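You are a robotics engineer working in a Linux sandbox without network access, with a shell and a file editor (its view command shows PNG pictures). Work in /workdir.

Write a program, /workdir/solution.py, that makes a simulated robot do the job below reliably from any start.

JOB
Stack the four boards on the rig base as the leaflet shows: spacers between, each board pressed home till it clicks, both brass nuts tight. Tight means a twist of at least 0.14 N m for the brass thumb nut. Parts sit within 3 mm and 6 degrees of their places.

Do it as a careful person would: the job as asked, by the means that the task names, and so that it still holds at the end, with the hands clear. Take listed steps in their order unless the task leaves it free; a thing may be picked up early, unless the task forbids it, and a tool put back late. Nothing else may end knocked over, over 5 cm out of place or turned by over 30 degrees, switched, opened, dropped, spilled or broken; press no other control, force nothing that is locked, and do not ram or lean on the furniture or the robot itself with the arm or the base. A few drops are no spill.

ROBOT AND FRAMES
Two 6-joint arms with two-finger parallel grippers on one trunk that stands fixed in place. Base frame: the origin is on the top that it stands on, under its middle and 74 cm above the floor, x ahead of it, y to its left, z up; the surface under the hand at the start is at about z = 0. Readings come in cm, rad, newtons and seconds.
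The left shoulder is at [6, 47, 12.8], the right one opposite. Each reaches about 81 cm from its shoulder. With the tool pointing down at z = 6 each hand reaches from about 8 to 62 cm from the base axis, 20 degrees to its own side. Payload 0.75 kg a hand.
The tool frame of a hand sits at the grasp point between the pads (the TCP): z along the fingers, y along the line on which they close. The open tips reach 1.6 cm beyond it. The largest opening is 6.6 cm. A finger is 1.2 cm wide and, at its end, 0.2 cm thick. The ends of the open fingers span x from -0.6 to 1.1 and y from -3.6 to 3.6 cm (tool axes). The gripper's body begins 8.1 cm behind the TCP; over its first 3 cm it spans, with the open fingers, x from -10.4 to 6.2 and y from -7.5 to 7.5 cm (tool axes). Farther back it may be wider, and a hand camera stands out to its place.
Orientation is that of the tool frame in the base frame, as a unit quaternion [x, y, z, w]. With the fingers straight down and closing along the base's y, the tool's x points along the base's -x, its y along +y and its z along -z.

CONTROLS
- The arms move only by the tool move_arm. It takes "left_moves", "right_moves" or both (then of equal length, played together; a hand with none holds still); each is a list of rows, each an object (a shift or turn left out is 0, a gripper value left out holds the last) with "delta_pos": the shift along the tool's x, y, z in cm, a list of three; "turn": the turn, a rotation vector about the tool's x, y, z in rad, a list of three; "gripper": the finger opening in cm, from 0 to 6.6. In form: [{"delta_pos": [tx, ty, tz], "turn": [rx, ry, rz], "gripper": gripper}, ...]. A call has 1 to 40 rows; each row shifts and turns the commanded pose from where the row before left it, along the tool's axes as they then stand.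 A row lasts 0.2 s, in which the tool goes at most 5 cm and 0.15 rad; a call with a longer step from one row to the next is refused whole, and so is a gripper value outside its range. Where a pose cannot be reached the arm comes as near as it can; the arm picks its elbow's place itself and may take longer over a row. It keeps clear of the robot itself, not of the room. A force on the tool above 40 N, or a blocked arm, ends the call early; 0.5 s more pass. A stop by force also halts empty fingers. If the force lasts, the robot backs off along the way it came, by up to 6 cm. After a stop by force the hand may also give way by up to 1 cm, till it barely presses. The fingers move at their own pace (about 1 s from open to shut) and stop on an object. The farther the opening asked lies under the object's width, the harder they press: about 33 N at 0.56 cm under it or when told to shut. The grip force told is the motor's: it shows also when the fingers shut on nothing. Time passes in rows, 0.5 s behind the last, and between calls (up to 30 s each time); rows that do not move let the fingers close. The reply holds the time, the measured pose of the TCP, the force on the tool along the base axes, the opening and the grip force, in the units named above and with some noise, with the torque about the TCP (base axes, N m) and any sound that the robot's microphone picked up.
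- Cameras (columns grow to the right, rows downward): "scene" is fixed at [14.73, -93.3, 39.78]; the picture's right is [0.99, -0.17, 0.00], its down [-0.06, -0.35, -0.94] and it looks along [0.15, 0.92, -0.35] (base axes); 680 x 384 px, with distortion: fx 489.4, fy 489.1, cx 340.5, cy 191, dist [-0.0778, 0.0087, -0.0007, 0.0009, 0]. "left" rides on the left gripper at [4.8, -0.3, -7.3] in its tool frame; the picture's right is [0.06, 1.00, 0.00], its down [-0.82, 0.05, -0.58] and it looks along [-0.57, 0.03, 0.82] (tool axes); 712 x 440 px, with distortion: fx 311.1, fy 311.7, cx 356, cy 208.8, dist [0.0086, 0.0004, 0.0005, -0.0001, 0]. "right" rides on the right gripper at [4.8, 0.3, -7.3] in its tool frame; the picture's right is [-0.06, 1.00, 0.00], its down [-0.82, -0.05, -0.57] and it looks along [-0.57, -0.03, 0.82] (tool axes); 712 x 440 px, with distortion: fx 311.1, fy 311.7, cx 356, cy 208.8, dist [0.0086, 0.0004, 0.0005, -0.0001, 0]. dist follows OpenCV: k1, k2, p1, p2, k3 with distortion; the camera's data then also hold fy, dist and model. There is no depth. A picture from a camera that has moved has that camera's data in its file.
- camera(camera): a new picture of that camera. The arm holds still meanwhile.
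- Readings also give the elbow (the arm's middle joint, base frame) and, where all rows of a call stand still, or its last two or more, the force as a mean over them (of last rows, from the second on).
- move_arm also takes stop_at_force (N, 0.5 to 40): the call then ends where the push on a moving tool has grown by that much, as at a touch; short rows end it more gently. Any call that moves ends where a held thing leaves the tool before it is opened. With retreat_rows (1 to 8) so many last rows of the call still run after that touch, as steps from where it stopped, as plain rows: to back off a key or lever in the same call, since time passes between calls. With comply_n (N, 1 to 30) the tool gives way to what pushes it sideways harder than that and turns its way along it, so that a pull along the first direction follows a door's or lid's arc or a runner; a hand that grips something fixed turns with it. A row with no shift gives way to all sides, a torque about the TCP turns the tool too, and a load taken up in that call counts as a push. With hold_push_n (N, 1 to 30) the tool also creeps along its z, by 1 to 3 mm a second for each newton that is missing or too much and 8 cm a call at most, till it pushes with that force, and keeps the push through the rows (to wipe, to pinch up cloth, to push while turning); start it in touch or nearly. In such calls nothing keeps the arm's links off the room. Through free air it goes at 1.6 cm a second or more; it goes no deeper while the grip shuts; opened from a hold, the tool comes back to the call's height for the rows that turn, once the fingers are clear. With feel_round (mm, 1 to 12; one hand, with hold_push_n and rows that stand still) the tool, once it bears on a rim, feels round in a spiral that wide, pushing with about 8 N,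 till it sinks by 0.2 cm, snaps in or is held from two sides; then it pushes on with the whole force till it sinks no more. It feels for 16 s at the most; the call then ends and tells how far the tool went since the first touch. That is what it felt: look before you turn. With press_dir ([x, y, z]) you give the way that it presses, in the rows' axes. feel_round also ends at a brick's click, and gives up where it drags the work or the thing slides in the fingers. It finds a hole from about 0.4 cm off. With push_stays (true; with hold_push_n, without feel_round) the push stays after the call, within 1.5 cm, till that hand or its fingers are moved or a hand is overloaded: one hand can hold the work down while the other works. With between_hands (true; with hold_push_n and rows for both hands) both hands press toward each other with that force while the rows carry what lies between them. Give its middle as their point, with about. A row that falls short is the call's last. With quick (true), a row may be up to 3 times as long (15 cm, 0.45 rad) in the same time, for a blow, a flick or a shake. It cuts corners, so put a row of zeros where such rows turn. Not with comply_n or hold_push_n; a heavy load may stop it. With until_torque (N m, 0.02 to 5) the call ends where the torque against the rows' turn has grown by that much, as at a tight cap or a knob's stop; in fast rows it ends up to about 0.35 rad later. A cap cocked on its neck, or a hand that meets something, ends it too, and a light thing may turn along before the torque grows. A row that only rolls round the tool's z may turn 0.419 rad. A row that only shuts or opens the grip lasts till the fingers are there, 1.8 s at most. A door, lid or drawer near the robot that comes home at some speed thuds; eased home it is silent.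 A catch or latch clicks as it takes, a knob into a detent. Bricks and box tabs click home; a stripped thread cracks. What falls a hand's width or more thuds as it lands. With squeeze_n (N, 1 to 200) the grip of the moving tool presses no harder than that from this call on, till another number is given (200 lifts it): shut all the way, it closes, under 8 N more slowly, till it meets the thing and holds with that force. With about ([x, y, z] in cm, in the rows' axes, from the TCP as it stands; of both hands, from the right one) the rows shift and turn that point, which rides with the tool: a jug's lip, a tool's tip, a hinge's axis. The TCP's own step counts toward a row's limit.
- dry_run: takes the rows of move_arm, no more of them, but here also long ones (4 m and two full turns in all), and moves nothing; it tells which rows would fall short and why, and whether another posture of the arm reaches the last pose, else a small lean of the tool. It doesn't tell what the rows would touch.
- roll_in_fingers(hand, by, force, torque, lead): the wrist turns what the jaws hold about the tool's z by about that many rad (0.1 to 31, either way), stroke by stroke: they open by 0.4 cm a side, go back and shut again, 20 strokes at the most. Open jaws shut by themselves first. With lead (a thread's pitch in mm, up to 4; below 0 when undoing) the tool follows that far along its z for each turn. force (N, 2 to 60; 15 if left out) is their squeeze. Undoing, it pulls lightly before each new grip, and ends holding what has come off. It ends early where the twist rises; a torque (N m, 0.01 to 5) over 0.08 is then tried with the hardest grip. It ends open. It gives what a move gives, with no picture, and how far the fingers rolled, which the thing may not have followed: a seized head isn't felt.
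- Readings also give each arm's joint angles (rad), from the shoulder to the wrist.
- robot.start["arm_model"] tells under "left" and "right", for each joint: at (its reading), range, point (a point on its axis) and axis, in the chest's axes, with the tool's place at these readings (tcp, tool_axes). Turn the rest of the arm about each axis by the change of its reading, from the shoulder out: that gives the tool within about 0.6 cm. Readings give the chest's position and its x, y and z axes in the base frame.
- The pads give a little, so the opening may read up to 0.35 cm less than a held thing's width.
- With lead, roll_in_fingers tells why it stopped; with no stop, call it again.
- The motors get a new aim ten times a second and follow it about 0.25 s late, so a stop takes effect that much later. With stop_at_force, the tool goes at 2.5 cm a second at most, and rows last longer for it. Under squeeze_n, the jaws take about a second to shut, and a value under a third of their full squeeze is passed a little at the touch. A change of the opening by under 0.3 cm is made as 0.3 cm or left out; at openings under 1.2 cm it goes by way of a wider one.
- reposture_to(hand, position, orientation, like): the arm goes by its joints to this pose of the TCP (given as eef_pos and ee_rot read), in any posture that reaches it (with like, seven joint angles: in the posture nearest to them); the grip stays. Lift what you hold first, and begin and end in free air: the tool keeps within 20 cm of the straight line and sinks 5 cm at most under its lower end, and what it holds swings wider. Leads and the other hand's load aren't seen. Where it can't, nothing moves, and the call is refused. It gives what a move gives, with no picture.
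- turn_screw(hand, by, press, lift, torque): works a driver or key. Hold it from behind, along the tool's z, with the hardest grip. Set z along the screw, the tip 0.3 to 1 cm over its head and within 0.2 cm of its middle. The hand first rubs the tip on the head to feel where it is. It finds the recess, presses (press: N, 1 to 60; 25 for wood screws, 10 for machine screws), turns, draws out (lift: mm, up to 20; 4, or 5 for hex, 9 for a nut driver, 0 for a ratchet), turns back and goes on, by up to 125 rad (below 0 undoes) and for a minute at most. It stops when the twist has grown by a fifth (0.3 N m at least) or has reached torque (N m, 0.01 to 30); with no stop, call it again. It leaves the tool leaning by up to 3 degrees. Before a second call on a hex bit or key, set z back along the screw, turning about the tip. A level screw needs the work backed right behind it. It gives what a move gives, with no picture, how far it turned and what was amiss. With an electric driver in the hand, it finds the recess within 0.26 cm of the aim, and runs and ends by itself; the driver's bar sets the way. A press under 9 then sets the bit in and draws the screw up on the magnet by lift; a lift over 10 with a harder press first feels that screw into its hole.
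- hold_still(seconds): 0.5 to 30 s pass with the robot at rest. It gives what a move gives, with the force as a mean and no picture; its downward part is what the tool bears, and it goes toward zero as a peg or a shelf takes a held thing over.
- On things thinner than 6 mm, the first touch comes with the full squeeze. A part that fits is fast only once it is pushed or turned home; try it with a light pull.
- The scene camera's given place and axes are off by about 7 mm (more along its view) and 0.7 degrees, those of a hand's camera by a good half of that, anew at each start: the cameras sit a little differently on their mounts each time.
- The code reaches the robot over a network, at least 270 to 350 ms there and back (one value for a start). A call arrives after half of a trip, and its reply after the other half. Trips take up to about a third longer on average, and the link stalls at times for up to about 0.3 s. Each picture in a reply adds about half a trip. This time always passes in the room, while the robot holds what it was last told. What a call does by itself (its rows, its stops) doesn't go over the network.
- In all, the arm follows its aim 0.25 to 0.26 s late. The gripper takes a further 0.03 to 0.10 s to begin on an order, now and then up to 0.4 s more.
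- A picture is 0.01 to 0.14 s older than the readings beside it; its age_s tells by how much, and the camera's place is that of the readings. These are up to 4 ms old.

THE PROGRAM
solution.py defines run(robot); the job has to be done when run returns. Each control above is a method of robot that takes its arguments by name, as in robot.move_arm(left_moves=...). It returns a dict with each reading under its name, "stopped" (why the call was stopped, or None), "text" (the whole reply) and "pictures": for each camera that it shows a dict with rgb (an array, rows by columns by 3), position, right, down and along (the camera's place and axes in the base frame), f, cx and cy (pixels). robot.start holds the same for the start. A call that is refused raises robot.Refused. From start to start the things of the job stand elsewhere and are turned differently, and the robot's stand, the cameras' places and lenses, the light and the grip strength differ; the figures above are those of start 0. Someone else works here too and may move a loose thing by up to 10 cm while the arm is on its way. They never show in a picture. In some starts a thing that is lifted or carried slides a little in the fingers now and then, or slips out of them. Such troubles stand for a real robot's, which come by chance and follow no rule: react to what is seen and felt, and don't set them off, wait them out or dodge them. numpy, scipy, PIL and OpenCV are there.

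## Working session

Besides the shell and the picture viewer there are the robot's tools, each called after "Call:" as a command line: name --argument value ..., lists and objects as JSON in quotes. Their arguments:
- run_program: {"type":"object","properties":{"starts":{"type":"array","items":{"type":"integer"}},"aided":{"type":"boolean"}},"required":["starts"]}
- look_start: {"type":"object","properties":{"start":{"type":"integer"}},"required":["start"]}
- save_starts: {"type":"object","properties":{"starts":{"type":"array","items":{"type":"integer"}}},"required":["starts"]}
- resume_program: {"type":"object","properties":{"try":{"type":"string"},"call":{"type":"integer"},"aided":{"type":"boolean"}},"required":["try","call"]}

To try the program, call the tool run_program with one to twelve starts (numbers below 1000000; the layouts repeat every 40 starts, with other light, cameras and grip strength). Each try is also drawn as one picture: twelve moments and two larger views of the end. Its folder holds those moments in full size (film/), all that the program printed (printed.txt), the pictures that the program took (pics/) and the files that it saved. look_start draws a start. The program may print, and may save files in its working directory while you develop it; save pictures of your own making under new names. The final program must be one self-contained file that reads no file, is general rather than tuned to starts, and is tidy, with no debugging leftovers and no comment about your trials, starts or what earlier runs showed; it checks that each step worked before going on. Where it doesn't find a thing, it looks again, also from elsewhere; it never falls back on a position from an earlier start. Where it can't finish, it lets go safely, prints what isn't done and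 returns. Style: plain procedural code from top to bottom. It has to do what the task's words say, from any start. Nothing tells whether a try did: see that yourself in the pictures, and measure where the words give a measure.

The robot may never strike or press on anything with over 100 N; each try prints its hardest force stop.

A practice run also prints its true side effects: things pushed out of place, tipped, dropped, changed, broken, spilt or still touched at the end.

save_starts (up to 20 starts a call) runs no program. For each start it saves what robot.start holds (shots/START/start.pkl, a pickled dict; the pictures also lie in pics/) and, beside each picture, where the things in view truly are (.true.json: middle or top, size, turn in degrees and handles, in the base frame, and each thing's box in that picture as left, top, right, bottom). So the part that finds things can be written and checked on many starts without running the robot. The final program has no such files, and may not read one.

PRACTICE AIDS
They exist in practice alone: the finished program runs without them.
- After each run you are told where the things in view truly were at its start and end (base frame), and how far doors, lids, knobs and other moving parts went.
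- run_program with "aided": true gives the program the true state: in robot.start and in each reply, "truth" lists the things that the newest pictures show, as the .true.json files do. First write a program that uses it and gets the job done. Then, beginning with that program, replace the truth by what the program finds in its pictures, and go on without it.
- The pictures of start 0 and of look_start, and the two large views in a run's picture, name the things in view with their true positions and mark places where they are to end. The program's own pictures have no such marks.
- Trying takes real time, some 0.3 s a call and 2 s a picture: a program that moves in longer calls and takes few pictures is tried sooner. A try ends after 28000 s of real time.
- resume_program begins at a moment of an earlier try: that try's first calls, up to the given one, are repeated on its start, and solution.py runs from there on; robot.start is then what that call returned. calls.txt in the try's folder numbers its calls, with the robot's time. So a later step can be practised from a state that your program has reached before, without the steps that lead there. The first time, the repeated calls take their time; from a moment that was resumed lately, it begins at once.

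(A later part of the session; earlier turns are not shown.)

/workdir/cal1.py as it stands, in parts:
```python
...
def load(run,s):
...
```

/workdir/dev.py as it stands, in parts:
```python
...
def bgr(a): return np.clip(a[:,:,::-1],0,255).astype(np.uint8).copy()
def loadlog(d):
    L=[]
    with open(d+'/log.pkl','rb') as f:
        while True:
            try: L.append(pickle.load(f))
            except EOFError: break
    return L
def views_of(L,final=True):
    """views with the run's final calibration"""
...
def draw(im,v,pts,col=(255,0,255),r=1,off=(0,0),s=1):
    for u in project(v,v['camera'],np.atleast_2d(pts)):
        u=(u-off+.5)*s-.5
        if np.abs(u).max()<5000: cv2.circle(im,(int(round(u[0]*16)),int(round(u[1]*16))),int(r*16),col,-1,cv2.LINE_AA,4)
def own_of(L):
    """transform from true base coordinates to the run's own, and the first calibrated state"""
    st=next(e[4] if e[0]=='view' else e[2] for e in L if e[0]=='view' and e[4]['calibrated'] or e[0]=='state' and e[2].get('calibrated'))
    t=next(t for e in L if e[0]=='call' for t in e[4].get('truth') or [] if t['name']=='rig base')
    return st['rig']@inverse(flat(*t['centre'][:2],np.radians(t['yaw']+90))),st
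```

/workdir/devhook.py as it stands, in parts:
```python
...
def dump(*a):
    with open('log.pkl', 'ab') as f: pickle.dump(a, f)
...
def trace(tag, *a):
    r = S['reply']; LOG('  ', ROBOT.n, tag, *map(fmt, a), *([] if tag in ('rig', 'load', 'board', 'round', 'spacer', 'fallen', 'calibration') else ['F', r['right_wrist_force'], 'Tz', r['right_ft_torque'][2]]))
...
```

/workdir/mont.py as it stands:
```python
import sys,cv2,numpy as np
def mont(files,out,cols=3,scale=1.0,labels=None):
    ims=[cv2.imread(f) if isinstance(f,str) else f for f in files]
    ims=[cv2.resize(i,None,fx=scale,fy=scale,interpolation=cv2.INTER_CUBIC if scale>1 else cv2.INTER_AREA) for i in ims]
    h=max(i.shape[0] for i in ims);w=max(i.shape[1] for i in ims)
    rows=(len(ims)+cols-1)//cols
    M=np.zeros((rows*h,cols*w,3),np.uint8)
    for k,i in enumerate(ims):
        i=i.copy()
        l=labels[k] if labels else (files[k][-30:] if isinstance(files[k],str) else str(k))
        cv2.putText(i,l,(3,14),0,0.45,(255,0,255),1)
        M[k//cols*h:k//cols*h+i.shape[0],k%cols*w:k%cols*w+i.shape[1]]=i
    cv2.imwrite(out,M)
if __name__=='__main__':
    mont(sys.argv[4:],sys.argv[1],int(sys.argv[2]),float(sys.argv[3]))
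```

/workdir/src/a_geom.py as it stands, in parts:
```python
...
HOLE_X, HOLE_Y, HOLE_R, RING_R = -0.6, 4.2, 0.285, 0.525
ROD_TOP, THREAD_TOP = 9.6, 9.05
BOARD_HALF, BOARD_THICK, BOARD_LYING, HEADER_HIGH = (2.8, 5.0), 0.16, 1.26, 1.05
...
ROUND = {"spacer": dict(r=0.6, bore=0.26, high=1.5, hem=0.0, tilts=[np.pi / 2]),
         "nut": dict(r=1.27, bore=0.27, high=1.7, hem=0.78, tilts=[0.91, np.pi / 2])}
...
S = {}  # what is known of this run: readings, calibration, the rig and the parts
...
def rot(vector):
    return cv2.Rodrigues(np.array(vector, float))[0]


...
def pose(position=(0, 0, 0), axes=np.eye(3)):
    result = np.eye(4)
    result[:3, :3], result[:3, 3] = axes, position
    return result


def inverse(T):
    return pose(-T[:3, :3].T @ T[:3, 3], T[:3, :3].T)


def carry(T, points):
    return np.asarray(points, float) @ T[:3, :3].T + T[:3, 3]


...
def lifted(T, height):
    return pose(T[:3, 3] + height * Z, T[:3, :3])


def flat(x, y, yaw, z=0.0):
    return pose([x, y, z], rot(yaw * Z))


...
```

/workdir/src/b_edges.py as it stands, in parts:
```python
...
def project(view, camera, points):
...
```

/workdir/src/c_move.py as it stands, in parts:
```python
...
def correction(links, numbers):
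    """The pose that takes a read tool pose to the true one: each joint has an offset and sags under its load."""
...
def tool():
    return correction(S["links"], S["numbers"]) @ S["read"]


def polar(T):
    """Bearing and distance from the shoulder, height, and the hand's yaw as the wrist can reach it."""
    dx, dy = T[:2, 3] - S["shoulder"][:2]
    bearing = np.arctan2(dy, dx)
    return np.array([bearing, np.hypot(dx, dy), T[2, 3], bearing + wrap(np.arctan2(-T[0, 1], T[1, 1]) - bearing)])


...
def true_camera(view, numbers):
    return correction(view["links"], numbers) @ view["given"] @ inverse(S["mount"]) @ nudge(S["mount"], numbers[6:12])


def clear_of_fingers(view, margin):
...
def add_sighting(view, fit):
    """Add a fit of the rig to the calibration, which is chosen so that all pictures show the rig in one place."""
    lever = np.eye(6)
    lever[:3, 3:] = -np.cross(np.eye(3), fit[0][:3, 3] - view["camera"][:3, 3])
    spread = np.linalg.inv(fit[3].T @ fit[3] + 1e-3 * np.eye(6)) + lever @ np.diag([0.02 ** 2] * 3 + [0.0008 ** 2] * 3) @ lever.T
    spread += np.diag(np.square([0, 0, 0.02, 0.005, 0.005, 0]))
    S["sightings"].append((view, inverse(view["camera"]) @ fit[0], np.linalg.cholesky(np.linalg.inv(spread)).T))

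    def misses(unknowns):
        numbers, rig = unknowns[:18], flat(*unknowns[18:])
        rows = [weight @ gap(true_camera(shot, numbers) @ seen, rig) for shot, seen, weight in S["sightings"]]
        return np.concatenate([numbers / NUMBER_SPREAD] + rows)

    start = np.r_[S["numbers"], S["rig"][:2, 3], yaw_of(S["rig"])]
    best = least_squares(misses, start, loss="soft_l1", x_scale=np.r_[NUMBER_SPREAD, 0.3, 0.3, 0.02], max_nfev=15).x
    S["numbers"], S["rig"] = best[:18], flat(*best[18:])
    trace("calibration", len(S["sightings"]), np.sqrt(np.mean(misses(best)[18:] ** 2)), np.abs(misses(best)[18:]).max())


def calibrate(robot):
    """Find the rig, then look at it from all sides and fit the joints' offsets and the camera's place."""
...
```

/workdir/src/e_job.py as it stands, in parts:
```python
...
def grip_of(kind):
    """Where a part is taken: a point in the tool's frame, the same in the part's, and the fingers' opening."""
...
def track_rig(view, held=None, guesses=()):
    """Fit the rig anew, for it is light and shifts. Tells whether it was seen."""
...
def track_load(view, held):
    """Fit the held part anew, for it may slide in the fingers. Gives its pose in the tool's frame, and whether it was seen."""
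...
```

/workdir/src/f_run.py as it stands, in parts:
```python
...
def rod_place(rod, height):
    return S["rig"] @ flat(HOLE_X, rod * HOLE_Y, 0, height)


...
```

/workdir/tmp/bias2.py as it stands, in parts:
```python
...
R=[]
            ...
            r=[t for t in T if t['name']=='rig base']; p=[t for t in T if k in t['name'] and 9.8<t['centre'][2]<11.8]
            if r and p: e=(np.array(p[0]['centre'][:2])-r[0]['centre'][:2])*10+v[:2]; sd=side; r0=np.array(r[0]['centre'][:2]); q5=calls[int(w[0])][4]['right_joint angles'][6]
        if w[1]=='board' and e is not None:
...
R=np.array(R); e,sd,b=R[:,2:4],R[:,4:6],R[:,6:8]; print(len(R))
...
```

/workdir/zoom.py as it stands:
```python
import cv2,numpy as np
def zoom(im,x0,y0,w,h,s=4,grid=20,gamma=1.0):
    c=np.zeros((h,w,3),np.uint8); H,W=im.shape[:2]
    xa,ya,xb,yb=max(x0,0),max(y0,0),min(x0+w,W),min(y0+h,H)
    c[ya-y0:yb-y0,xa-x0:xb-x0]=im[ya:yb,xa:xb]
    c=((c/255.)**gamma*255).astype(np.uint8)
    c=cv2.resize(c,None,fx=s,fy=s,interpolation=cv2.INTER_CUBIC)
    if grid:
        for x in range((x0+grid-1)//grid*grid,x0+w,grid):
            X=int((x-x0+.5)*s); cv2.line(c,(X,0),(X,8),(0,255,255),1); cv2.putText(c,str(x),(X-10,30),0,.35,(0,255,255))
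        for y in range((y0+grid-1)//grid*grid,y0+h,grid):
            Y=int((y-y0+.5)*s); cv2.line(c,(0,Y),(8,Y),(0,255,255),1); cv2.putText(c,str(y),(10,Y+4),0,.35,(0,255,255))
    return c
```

```bash
cd /workdir; cat >> tmp/bias2.py <<'EOF'
D=sorted(sum([glob.glob('runs/'+g) for g in sys.argv[1:]],[]))
for i in sorted(set(R[:,0])):
    r=R[R[:,0]==i]; x=r[:,2:4]-r[:,4:6]; Lm=r[:,8]<.6
    print(D[int(i)][5:],'L',Lm.sum(),x[Lm].mean(0).round(1),'b',r[Lm,6:8].mean(0).round(1),*(['R',x[~Lm].mean(0).round(1)] if (~Lm).any() else []))
EOF
python3 tmp/bias2.py '025_*' '024_*' '021_*' | tail -26
```

```text
021_start14 L 4 [ 0.8 -0.4] b [-0.2  0.2]
021_start17 L 2 [0.7 1.1] b [0.6 0.6]
021_start18 L 2 [-0.9 -0.3] b [-0.6 -0. ] R [ 0.4 -0.7]
021_start19 L 1 [-0.2  1.6] b [-1.9 -0.2]
021_start2 L 1 [ 0.3 -0.6] b [0.3 0.4] R [0.6 1. ]
021_start25 L 2 [1.1 0.3] b [-0. -0.] R [-0.1  1.8]
021_start27 L 3 [-1.   1.4] b [0.1 0.2] R [-0.9 -0.7]
021_start32 L 4 [1.4 0.8] b [-0.2 -0.4]
021_start35 L 4 [1.4 1.5] b [-0.2 -0. ]
021_start4 L 3 [-0.7 -0.8] b [1.  0.3]
021_start5 L 3 [-0.7 -0.7] b [-0.5 -0.6] R [ 0.3 -0.9]
021_start9 L 2 [1.4 0.9] b [ 0.  -0.3] R [-0.1  1.1]
024_start19 L 3 [0.5 1.1] b [-0.4 -0.3]
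024_start2 L 2 [ 1.  -0.6] b [-0.   0.2] R [0.7 1.1]
025_start10 L 4 [0.  1.3] b [0.6 0.2]
025_start12 L 3 [-0.1  1.3] b [0.1 0.6]
025_start13 L 3 [-0.3  0.8] b [0.4 0.4] R [-0.8 -0.4]
025_start16 L 4 [ 0.2 -1.1] b [-0.   0.1]
025_start19 L 4 [0.4 1.2] b [-0.5 -0.4]
025_start25 L 2 [ 1.  -0.4] b [ 0.  -0.4] R [0.4 2. ]
025_start32 L 4 [1.  0.6] b [-0.3 -0.1]
025_start35 L 4 [1.6 1.4] b [-0.4 -0.5]
025_start4 L 4 [-0.5 -0.6] b [0.4 0. ]
025_start6 L 2 [-1.3  0.4] b [ 0.  -0.4]
025_start7 L 3 [-1.  -0.4] b [-0.4 -0.3] R [ 0.8 -0.5]
025_start8 L 3 [-0.3  1.2] b [-0.3 -0.1] R [-0.8 -0.4]
```

```bash
cd /workdir; cat > tmp/t57.py <<'EOF'
import sys; sys.path.insert(0,'/workdir')
from dev import *
import dev
dev.trace=lambda *a:0
ims=[]
for d,idx in (('025_start35',(1,4,8)),('025_start6',(2,5,9))):
    L=loadlog('runs/'+d); own,st=own_of(L); V=[v for v in views_of(L,False) if v['tag']=='calibrate']; S.update(st)
    for i in idx:
        v=V[i]; v['camera']=true_camera(v,S['numbers'])
        for r in (-1,1):
            p=carry(S['rig'],[HOLE_X,r*HOLE_Y,ROD_TOP]); u=project(v,v['camera'],p-1.5*Z); w=100; o=(int(u[0])-w//2,int(u[1])-w//2)
            z=cv2.resize(zoom(bgr(v['rgb']),*o,w,w,2,0),(200,200)); eye=v['camera'][:3,3]-p; f=np.cross(Z,eye)/np.hypot(*eye[:2])
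            draw(z,v,[p+s*.2*f-h*Z for s in(-1,1) for h in(0,1,2,3,4)],(255,0,255),.8,np.array(o),2); ims.append(z)
mont(ims,'tmp/o.png',6,1,labels=[' ']*99)
EOF
python3 tmp/t57.py
```

```text
(no output)
```

View /workdir/tmp/o.png

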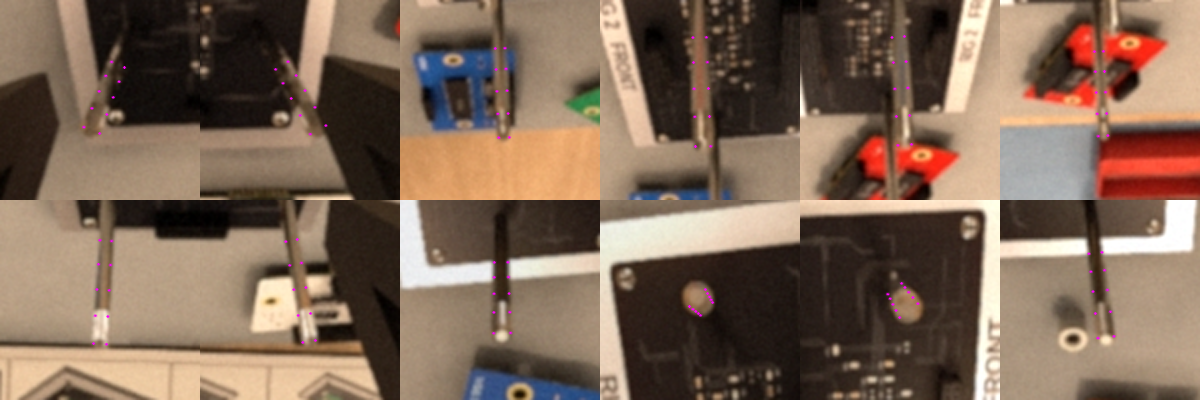

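```bash
cd /workdir; cat > tmp/prep.py <<'EOF'
# cache what the offline calibration test needs
import sys,glob,re; sys.path.insert(0,'/workdir')
from dev import *
os.makedirs('tmp/cache',exist_ok=True)
for d in sorted(sum([glob.glob('runs/'+g) for g in sys.argv[1:]],[])):
    L=loadlog(d); calls={e[1]:e for e in L if e[0]=='call'}; V=[e for e in L if e[0]=='view']; ev=[]
    for l in open(d+'/trace.txt'):
        w=l.split()
        if len(w)<2: continue
        if w[1]=='put_on': k,rod=w[2],int(w[3])
        if w[1]=='aligned':
            n=int(w[0]); T=calls[n][4].get('truth',[])
            r=[t for t in T if t['name']=='rig base']; p=[t for t in T if {'nut':'brass'}.get(k,k) in t['name'] and 9.8<t['centre'][2]<11.8 and np.hypot(*(np.array(t['centre'][:2])-calls[n][4]['right_eef_pos'][:2]))<4]
            if not(r and p): continue
            hv=[e for e in V if e[1]<n][-1]; rv=hv if rod else [e for e in V if e[1]<n and e[3] in('is_in_place','locate_rig')][-1]
            if np.abs(np.array([t for t in calls[rv[1]][4]['truth'] if t['name']=='rig base']+r)[0]['centre']-np.array(r[0]['centre'])).max()>.15: continue
            rig=flat(*r[0]['centre'][:2],np.radians(r[0]['yaw']+90)); true=carry(inverse(rig),p[0]['centre'])[:2]
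            c={a:b for a,b in calls[n][4].items() if a not in('truth','text')}
            ev.append(dict(k=k,rod=rod,call=c,hv=hv,rv=rv,true=true,ptrue=p[0]))
    pickle.dump(dict(cal=[e for e in V if e[3]=='calibrate'],ev=ev),open('tmp/cache/'+d[5:]+'.pkl','wb'))
EOF
python3 tmp/prep.py '025_*' '024_*' '021_start5' '021_start27' '021_start14' '021_start18' '021_start9' '021_start17'
cat > tmp/recal.py <<'EOF'
import sys,glob,re; sys.path.insert(0,'/workdir')
from dev import *
import dev
TR=[]; dev.trace=lambda *a:TR.append(a)
from multiprocessing import Pool
def view_of(e):
    v=dict(e[2]); v['rgb']=cv2.imdecode(v['rgb'],1).astype(np.float32); v['camera']=true_camera(v,S['numbers']); v['tool']=correction(v['links'],S['numbers'])@v['given']@inverse(S['mount'])
    v['clear']=clear_of_fingers(v,5 if S['calibrated'] else 22); return v
class R:
    def hold_still(self,**k): return None
def one(f):
    C=pickle.load(open(f,'rb')); S.clear(); S.update(C['cal'][0][4]); S.update(sightings=[],numbers=np.zeros(18),calibrated=False); it=iter(C['cal'])
    class End(Exception): pass
    def lk(robot):
        e=next(it,None)
        if e is None: e=C['cal'][-1]
        return view_of(e)
    dev.look=lk; dev.fly=lambda *a,**k:0; nt=dev.note; dev.note=lambda r:0
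    calibrate(R()); dev.note=nt; res=[t for t in TR if t[0]=='calibration'][-1]; N=S['numbers']; out=[]; rig0=S['rig']; old0=C['ev'][0]['rv'][4]['rig']
    for e in C['ev']:
        st=e['rv'][4]; S.update(level=st['level'],load=st['load'],rig=rig0@inverse(old0)@st['rig']); hs=e['hv'][4]
        v=view_of(e['hv']); S['load']=e['k']
        # rough held pose from the truth-free nominal grip
        it_,ip,_=grip_of(e['k']); r=S['rig']
        place=rod_place(e['rod'],ROD_TOP+1.5) if e['rod'] else lifted(r,ROD_TOP+1.5+BOARD_THICK)
        oldtool=e['hv'][2]['tool']; ro=hs['rig']; held=inverse(oldtool)@(ro@inverse(r)@place)
        if e['rod']: held=pose(it_,inverse(oldtool)[:3,:3]@rot(polar(oldtool)[3]*Z))@pose(-ip)
        else: held[1,3]=0; held[2,3]=it_[2]-.08
        held,seen=track_load(v,held)
        if e['rod']: ok=track_rig(v,held)
        else: S['load']=None; S['level']=st['level']; ok=track_rig(view_of(e['rv']))
        S['clicks']=0; nt(dict(e['call']))
        mid=carry(tool()@held,[0,0,ROUND[e['k']]['high']/2 if e['rod'] else 0])
        if ok and seen: out.append((['spacer','nut'].index(e['k']) if e['rod'] else 2,*(10*(e['true']-carry(inverse(S['rig']),mid)[:2])),e['call']['right_joint angles'][6]))
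    return f,res,np.array(out),N
if len(sys.argv)>1: exec(open(sys.argv[1]).read(),dev.__dict__); calibrate=dev.calibrate
with Pool(2) as p: A=p.map(one,sorted(glob.glob('tmp/cache/*.pkl')),1)
E=np.vstack([a[2] for a in A])
for k in range(3): x=E[E[:,0]==k,1:3]; print(k,len(x),'mean',x.mean(0),'sd',x.std(0),'rms net of rounding',np.sqrt(np.maximum((x**2).mean(0)-.167,0)))
print('residual',np.mean([a[1][2] for a in A]).round(2),'sightings',min(a[1][1] for a in A))
pickle.dump(A,open('tmp/recal.pkl','wb'))
EOF
time python3 tmp/recal.py
```

```text
0 158 mean [-0.5   0.15] sd [0.7  0.44] rms net of rounding [0.76 0.22]
1 39 mean [-0.22  0.09] sd [0.47 0.39] rms net of rounding [0.32 0.  ]
2 74 mean [0.18 0.27] sd [0.84 1.19] rms net of rounding [0.75 1.15]
residual 0.69 sightings 12
real	0m50.588s
user	1m36.565s
sys	0m0.238s
```

```bash
cd /workdir && wc -l src/*.py && cat src/a_geom.py src/b_edges.py
```

```text
  144 src/a_geom.py
  150 src/b_edges.py
  374 src/c_move.py
  156 src/d_find.py
  245 src/e_job.py
  257 src/f_run.py
 1326 total
"""Stack four boards with spacers on the rig base and tighten the two brass nuts (right arm, hand camera).

Lengths are in cm. Poses are 4 x 4 matrices. A "read" pose is what the motors report; a "true" pose is
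that reading corrected by the calibration, which the program fits to its pictures of the rig.
"""
from itertools import product

import cv2
import numpy as np
from scipy.optimize import least_squares
from scipy.spatial.transform import Rotation

# The parts. Their own x points from the short header to the long one, y along the board, z up.
ORDER = ["green", "red", "blue", "white"]
RODS = {-1: "on the right rod", 1: "on the left rod", 0: "board"}
PLATE_HALF, PLATE_TOP = (4.6, 6.9), 1.2
RIG_HALF, RIG_TOP = (3.4, 5.8), 1.96
SCREW_AT, SCREW_R = (2.945, 5.345, 2.03), 0.226
HOLE_X, HOLE_Y, HOLE_R, RING_R = -0.6, 4.2, 0.285, 0.525
ROD_TOP, THREAD_TOP = 9.6, 9.05
BOARD_HALF, BOARD_THICK, BOARD_LYING, HEADER_HIGH = (2.8, 5.0), 0.16, 1.26, 1.05
PRESS_AT = {"green": (0.4, 0), "red": (0.9, 0.4), "blue": (-0.6, 0), "white": (0, 0)}  # flat places, away from the chips' edges
# Radius, bore, height, the height of the widest part's lower edge, and the tilts at which a fallen one can rest.
ROUND = {"spacer": dict(r=0.6, bore=0.26, high=1.5, hem=0.0, tilts=[np.pi / 2]),
         "nut": dict(r=1.27, bore=0.27, high=1.7, hem=0.78, tilts=[0.91, np.pi / 2])}
COLLAR_R = 0.5
LEVEL = ROUND["spacer"]["high"] + BOARD_THICK

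# The hand and the arm.
TIP, OPEN = 1.6, 6.6
FINGER = np.array([[0.92, 0, 1.53], [0.92, 0.16, 1.53], [-0.09, 0, 1.53], [2.23, 3.52, -5.5], [-2.9, 0.7, -5.5]])  # its hull
BODY = np.array([[0, 0, 0], [3.7, -7.4, -5], [3.7, 0, -5], [3.7, 7.4, -5], [6.2, 0, -8], [-10.4, 0, -10]])  # the TCP and corners
FOOT_R, FOOT_TOP, MAST_R = 11.2, 10.0, 5.0
SAFE = 14.0  # at this height the hand and its load clear the rods
JOINTS = [0, 1, 3, 4, 5, 6]
FRICTION = np.array([5, 10, 8, 2, 3, 5]) / 1000  # how far each joint trails its command, in rad
# How large the calibration's numbers may be: joint offsets, the camera's shift and turn on its mount, joint sag.
NUMBER_SPREAD = np.r_[1e-6, 0.012, 0.012, [0.035] * 3, [0.4] * 3, [0.008] * 3, 1e-6, 0.005, 0.005, 0.04, 0.03, 1e-6]
X, Y, Z = np.eye(3)
# Places on the table at which the camera is aimed when it seeks things.
TABLE = [np.array([x, y, 0.0]) for x, y in [(19, -24), (19, -10), (16, -34), (27, -36), (27, -4), (37, -34), (38, -6), (19, -45),
                                            (9, -34), (15, 0), (10, -20), (30, -50), (25, 8), (36, 6), (44, -46), (17, -54), (44, -20)]]

# Turning a nut: the hand's height over its underside, the push on it in N, and the wrist's swing each way.
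NUT_GRIP, NUT_PUSH, SWING = 2.4, 6, 2.85
SNUG, TIGHT = 0.09, 0.17  # twists in N m beyond the wrist's friction

S = {}  # what is known of this run: readings, calibration, the rig and the parts


class Failed(Exception):
    """A step that could not be done."""


class Lost(Exception):
    """The part that the hand held has left it."""


# ---------------------------------------------------------------- poses

def rot(vector):
    return cv2.Rodrigues(np.array(vector, float))[0]


def rotvec(matrix):
    skew = np.array([matrix[2, 1] - matrix[1, 2], matrix[0, 2] - matrix[2, 0], matrix[1, 0] - matrix[0, 1]]) / 2
    sine, cosine = np.linalg.norm(skew), (np.trace(matrix) - 1) / 2
    if cosine < -0.99:
        return cv2.Rodrigues(np.ascontiguousarray(matrix))[0].ravel()
    return skew * (np.arctan2(sine, cosine) / sine if sine > 1e-12 else 1.0)


def pose(position=(0, 0, 0), axes=np.eye(3)):
    result = np.eye(4)
    result[:3, :3], result[:3, 3] = axes, position
    return result


def inverse(T):
    return pose(-T[:3, :3].T @ T[:3, 3], T[:3, :3].T)


def carry(T, points):
    return np.asarray(points, float) @ T[:3, :3].T + T[:3, 3]


def nudge(T, step):
    """T shifted by step[:3] and turned about its own origin by step[3:], both along the outer axes."""
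    return pose(T[:3, 3] + step[:3], rot(step[3:]) @ T[:3, :3])


def gap(goal, T):
    """The step by which nudge takes T to goal."""
    return np.r_[goal[:3, 3] - T[:3, 3], rotvec(goal[:3, :3] @ T[:3, :3].T)]


def lifted(T, height):
    return pose(T[:3, 3] + height * Z, T[:3, :3])


def flat(x, y, yaw, z=0.0):
    return pose([x, y, z], rot(yaw * Z))


def yaw_of(T):
    return np.arctan2(T[1, 0], T[0, 0])


def wrap(angle):
    return (angle + np.pi) % (2 * np.pi) - np.pi


def hand(position, yaw=0.0, lean=0.0):
    """A tool pose with the fingers down, the camera looking toward yaw, the fingers leant that way by lean."""
    return pose(position, rot(yaw * Z) @ rot((np.pi - lean) * Y))


# ---------------------------------------------------------------- the arm's model

def chain(q):
    """The joints' axes and points, and the read tool pose, at the six joint angles q."""
    model, T, axes, points = S["arm"], S["chest"], [], []
    for j, angle in zip(JOINTS, q):
        axis, point = np.array(model["axis"][j]) / np.linalg.norm(model["axis"][j]), np.array(model["point"][j])
        axes.append(T[:3, :3] @ axis)
        points.append(carry(T, point))
        turn = rot(axis * (angle - model["at"][j]))
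        T = T @ pose(point - turn @ point, turn)
    u, _, vt = np.linalg.svd(np.array(model["tool_axes"]).T)
    return np.array(axes), np.array(points), T @ pose(model["tcp"], u @ vt)


def jacobian(q):
    axes, points, tool = chain(q)
    return np.vstack([np.cross(axes, tool[:3, 3] - points).T, axes.T])


def link_data(q):
    """The joints' axes and points, and a measure of the torque that the arm's weight puts on each."""
    axes, points, tool = chain(q)
    masses = [(points[2], 0.7, 2), (points[3], 0.6, 3), (carry(tool, [-0.7, 0, -12]), 1.0, 6)]
    load = [sum(mass * np.cross(place - points[j], -Z) @ axes[j] for place, mass, joints in masses if j < joints)
            for j in range(6)]
    return axes, points, np.array(load) / 50


# ---------------------------------------------------------------- pictures and outlines

def project(view, camera, points):
    local = carry(inverse(camera), points)
    depth = np.maximum(local[..., 2], 0.5)
    x, y = local[..., 0] / depth, local[..., 1] / depth
    k1, k2, p1, p2, k3 = view["dist"]
    r2 = np.minimum(x * x + y * y, 9.0)
    gain = 1 + r2 * (k1 + r2 * (k2 + r2 * k3))
    return np.stack([view["f"] * (x * gain + 2 * p1 * x * y + p2 * (r2 + 2 * x * x)) + view["cx"],
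                     view["fy"] * (y * gain + p1 * (r2 + 2 * y * y) + 2 * p2 * x * y) + view["cy"]], -1)


def sample(image, pixels, method=cv2.INTER_LINEAR):
    pixels = np.atleast_2d(pixels).astype(np.float32)
    pixels = pixels[None] if pixels.ndim == 2 else pixels
    return cv2.remap(image, pixels[..., 0], pixels[..., 1], method)


# An outline has one row for each edge point: place, direction along the edge, direction outward,
# the colour mix that falls outward (zeros: any change of colour), and how far lower the edge shows where
# its side faces the camera.

def side(a, b, outward, mix, count, drop=0.0):
    a, b = np.array(a, float), np.array(b, float)
    rest = np.r_[(b - a) / np.linalg.norm(b - a), outward, mix, drop]
    return np.c_[np.linspace(a, b, count), np.tile(rest, (count, 1))]


def rectangle(half, z, mix, drop=0.0):
    (hx, hy), sides = half, []
    for s in (-1, 1):
        sides.append(side([s * hx, 0.4 - hy, z], [s * hx, hy - 0.4, z], s * X, mix, 28, drop))
        sides.append(side([0.4 - hx, s * hy, z], [hx - 0.4, s * hy, z], s * Y, mix, 18, drop))
    return np.vstack(sides)


def circle(centre, radius, mix, count):
    angle = np.arange(count) * 2 * np.pi / count
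    outward = np.c_[np.cos(angle), np.sin(angle), 0 * angle]
    return np.c_[centre + radius * outward, np.cross(Z, outward), outward, np.tile(np.r_[mix, 0], (count, 1))]


GREY = np.ones(3) / 3
COLOUR_MIX = {"green": [-0.7, 0.7, 0], "red": [0.7, -0.7, 0], "blue": [-0.7, 0, 0.7], "white": GREY}
ROUND_MIX = {"spacer": [0, 0, 1], "nut": [0.4, 0.4, -1]}
RING_MIX = {"green": [0.8, 0.2, 0], "red": [0, 0.8, 0.2], "blue": [0.7, 0.3, -0.3], "white": [0.5, 0.5, -1.2]}


def rig_outline(plate=True):
    screws = [circle(np.multiply(SCREW_AT, [sx, sy, 1]), SCREW_R, GREY, 10) for sx in (-1, 1) for sy in (-1, 1)]
    return np.vstack([rectangle(RIG_HALF, RIG_TOP, -GREY, 0.07)] + plate * [rectangle(PLATE_HALF, PLATE_TOP, GREY, 0.09)] + screws)


def board_outline(colour):
    edge = rectangle(BOARD_HALF, 0, COLOUR_MIX[colour], 0.025)
    beside_header = (np.abs(edge[:, 6]) > 0.5) & (np.abs(edge[:, 1]) < np.where(edge[:, 0] > 0, 2.8, 1.5))
    rings = [circle([HOLE_X, s * HOLE_Y, 0], RING_R, RING_MIX[colour], 20) for s in (-1, 1)]
    holes = [circle([HOLE_X, s * HOLE_Y, 0], HOLE_R, -GREY, 10) for s in (-1, 1)]
    return np.vstack([edge[~beside_header]] + rings + holes)


def round_outline(kind):
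    top = ROUND[kind]["high"] * Z
    return np.vstack([circle(top, ROUND[kind]["r"], np.zeros(3), 36), circle(top, ROUND[kind]["bore"], -GREY, 12)])


def contour(kind, eye):
    """The contour and the bore of a spacer or nut, as a camera at eye sees them."""
    size, mix, edges = ROUND[kind], ROUND_MIX[kind], []
    for s, z in ((-1, size["hem"]), (1, size["high"])):
        rim, flank = circle(z * Z, size["r"], mix, 28), s * np.cross(Z, eye) / np.hypot(*eye[:2])
        edges.append(rim[(rim[:, 6:8] @ eye[:2] > size["r"]) != (s * (eye[2] - z) > 0)])
        if np.hypot(*eye[:2]) > 0.5 * abs(eye[2]):
            edges.append(side(size["r"] * flank + (size["hem"] + 0.15) * Z, size["r"] * flank + (size["high"] - 0.15) * Z, flank, mix, 7))
        if s * eye[2] > 0.4 * np.linalg.norm(eye) and (s > 0 or kind == "spacer"):
            edges.append(circle(z * Z, size["bore"], -GREY, 12))
        elif s > 0 and kind == "nut":
            edges += [side(0.4 * flank, -0.4 * flank, -Z, mix, 6)]
            edges += [side(k * COLLAR_R * flank + 0.1 * Z, k * COLLAR_R * flank + 0.5 * Z, k * flank, mix, 4) for k in (-1, 1)]
    return np.vstack(edges)


def find_edges(view, camera, outline, place, reach):
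    """Seek each outline point across its edge. Gives the points (in the outline's frame), their pixels,
    the edges' normals in the picture, and how many points were in view."""
    points = outline[:, :3].copy()
    facing = ((carry(inverse(place), camera[:3, 3]) - points) * outline[:, 6:9]).sum(1) > 0
    points[:, 2] -= facing * outline[:, 12]
    eye = inverse(place) @ camera
    pixel = project(view, eye, points)
    along = project(view, eye, points + 0.01 * outline[:, 3:6]) - pixel
    along /= np.linalg.norm(along, axis=1)[:, None] + 1e-12
    normal = along[:, ::-1] * [1, -1]
    normal *= np.sign((normal * (project(view, eye, points + 0.01 * outline[:, 6:9]) - pixel)).sum(1))[:, None]
    offsets = np.arange(-reach - 1, reach + 1.01, 0.25)
    track = pixel[:, None] + normal[:, None] * offsets[:, None]
    profile = sum(sample(view["rgb"], track + k * along[:, None], cv2.INTER_CUBIC) for k in (-1, 0, 1)) / 3
    change, mix = profile[:, :-6] - profile[:, 6:], outline[:, None, 9:12]
    fall = np.where(mix.any(2), (change * mix).sum(2), np.linalg.norm(change, axis=2))
    best = fall[:, 1:-1].argmax(1) + 1
    before, peak, after = (fall[np.arange(len(fall)), best + k] for k in (-1, 0, 1))
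    offset = offsets[best + 3] + 0.25 * np.clip((before - after) / (2 * (before - 2 * peak + after) - 1e-6), -1, 1)
    found = pixel + normal * offset[:, None]
    in_view = sample(view["clear"], pixel, cv2.INTER_NEAREST)[0] > 0
    good = in_view & (sample(view["clear"], found, cv2.INTER_NEAREST)[0] > 0) & (peak > 7) & (peak >= np.maximum(before, after))
    return points[good], found[good], normal[good], in_view.sum()


def fit_outline(view, camera, outline, place, slack, reaches):
    """Move an outline from place till it lies on the picture's edges; slack tells how far (cm, rad) it may
    go along and about each axis. Gives its pose, the share of its visible points that fit, their number, and
    the root of the information that the picture holds on a nudge of that pose."""
    slack = np.r_[np.maximum(slack, 1e-5), 0.3]
    state = np.zeros(7)  # the nudge, and by how many pixels bright areas bleed outward
    for reach in reaches:
        points, found, normal, in_view = find_edges(view, camera, outline, nudge(place, state[:6]), reach)
        if len(points) < 8:
            return place, 0.0, 0, np.zeros((6, 6))
        bleed = edge_signs(outline, points)

        def misses(step):
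            moved = carry(nudge(place, step[:6]), points)
            return ((project(view, camera, moved) - found) * normal).sum(1) + bleed * step[6]

        for _ in range(4):
            miss = misses(state)
            slope = np.stack([(misses(state + 1e-4 * e) - miss) / 1e-4 for e in np.eye(7)], 1)
            weight = 1 / (1 + (miss / (0.1 + reach / 5)) ** 2) ** 2 / 0.5 ** 2
            normal_matrix = slope.T @ (slope * weight[:, None])
            state = state - np.linalg.solve(normal_matrix + np.diag(slack ** -2), slope.T @ (miss * weight) + state / slack ** 2)
    fitting = int((np.abs(misses(state)) < max(0.8, 0.4 * reaches[-1])).sum())
    normal_matrix[6, 6] += slack[6] ** -2
    information = normal_matrix[:6, :6] - np.outer(normal_matrix[:6, 6], normal_matrix[6, :6]) / normal_matrix[6, 6]
    values, vectors = np.linalg.eigh(information)
    return nudge(place, state[:6]), fitting / max(in_view, 1), fitting, (vectors * np.sqrt(np.maximum(values, 0))).T


def edge_signs(outline, points):
    nearest = np.abs(points[:, None, :2] - outline[None, :, :2]).sum(2).argmin(1)
    return np.clip(outline[nearest, 9:12].sum(1), -1, 1)


def fit_contour(view, kind, place, slack):
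    """Fit a spacer or nut that is within a few millimetres of place, as finely as its distance allows."""
    eye = carry(inverse(place), view["camera"][:3, 3])
    reaches = np.array([0.35, 0.25, 0.18, 0.15]) * max(view["f"] / np.linalg.norm(eye), 12)
    return fit_outline(view, view["camera"], contour(kind, eye), place, slack, reaches)
```

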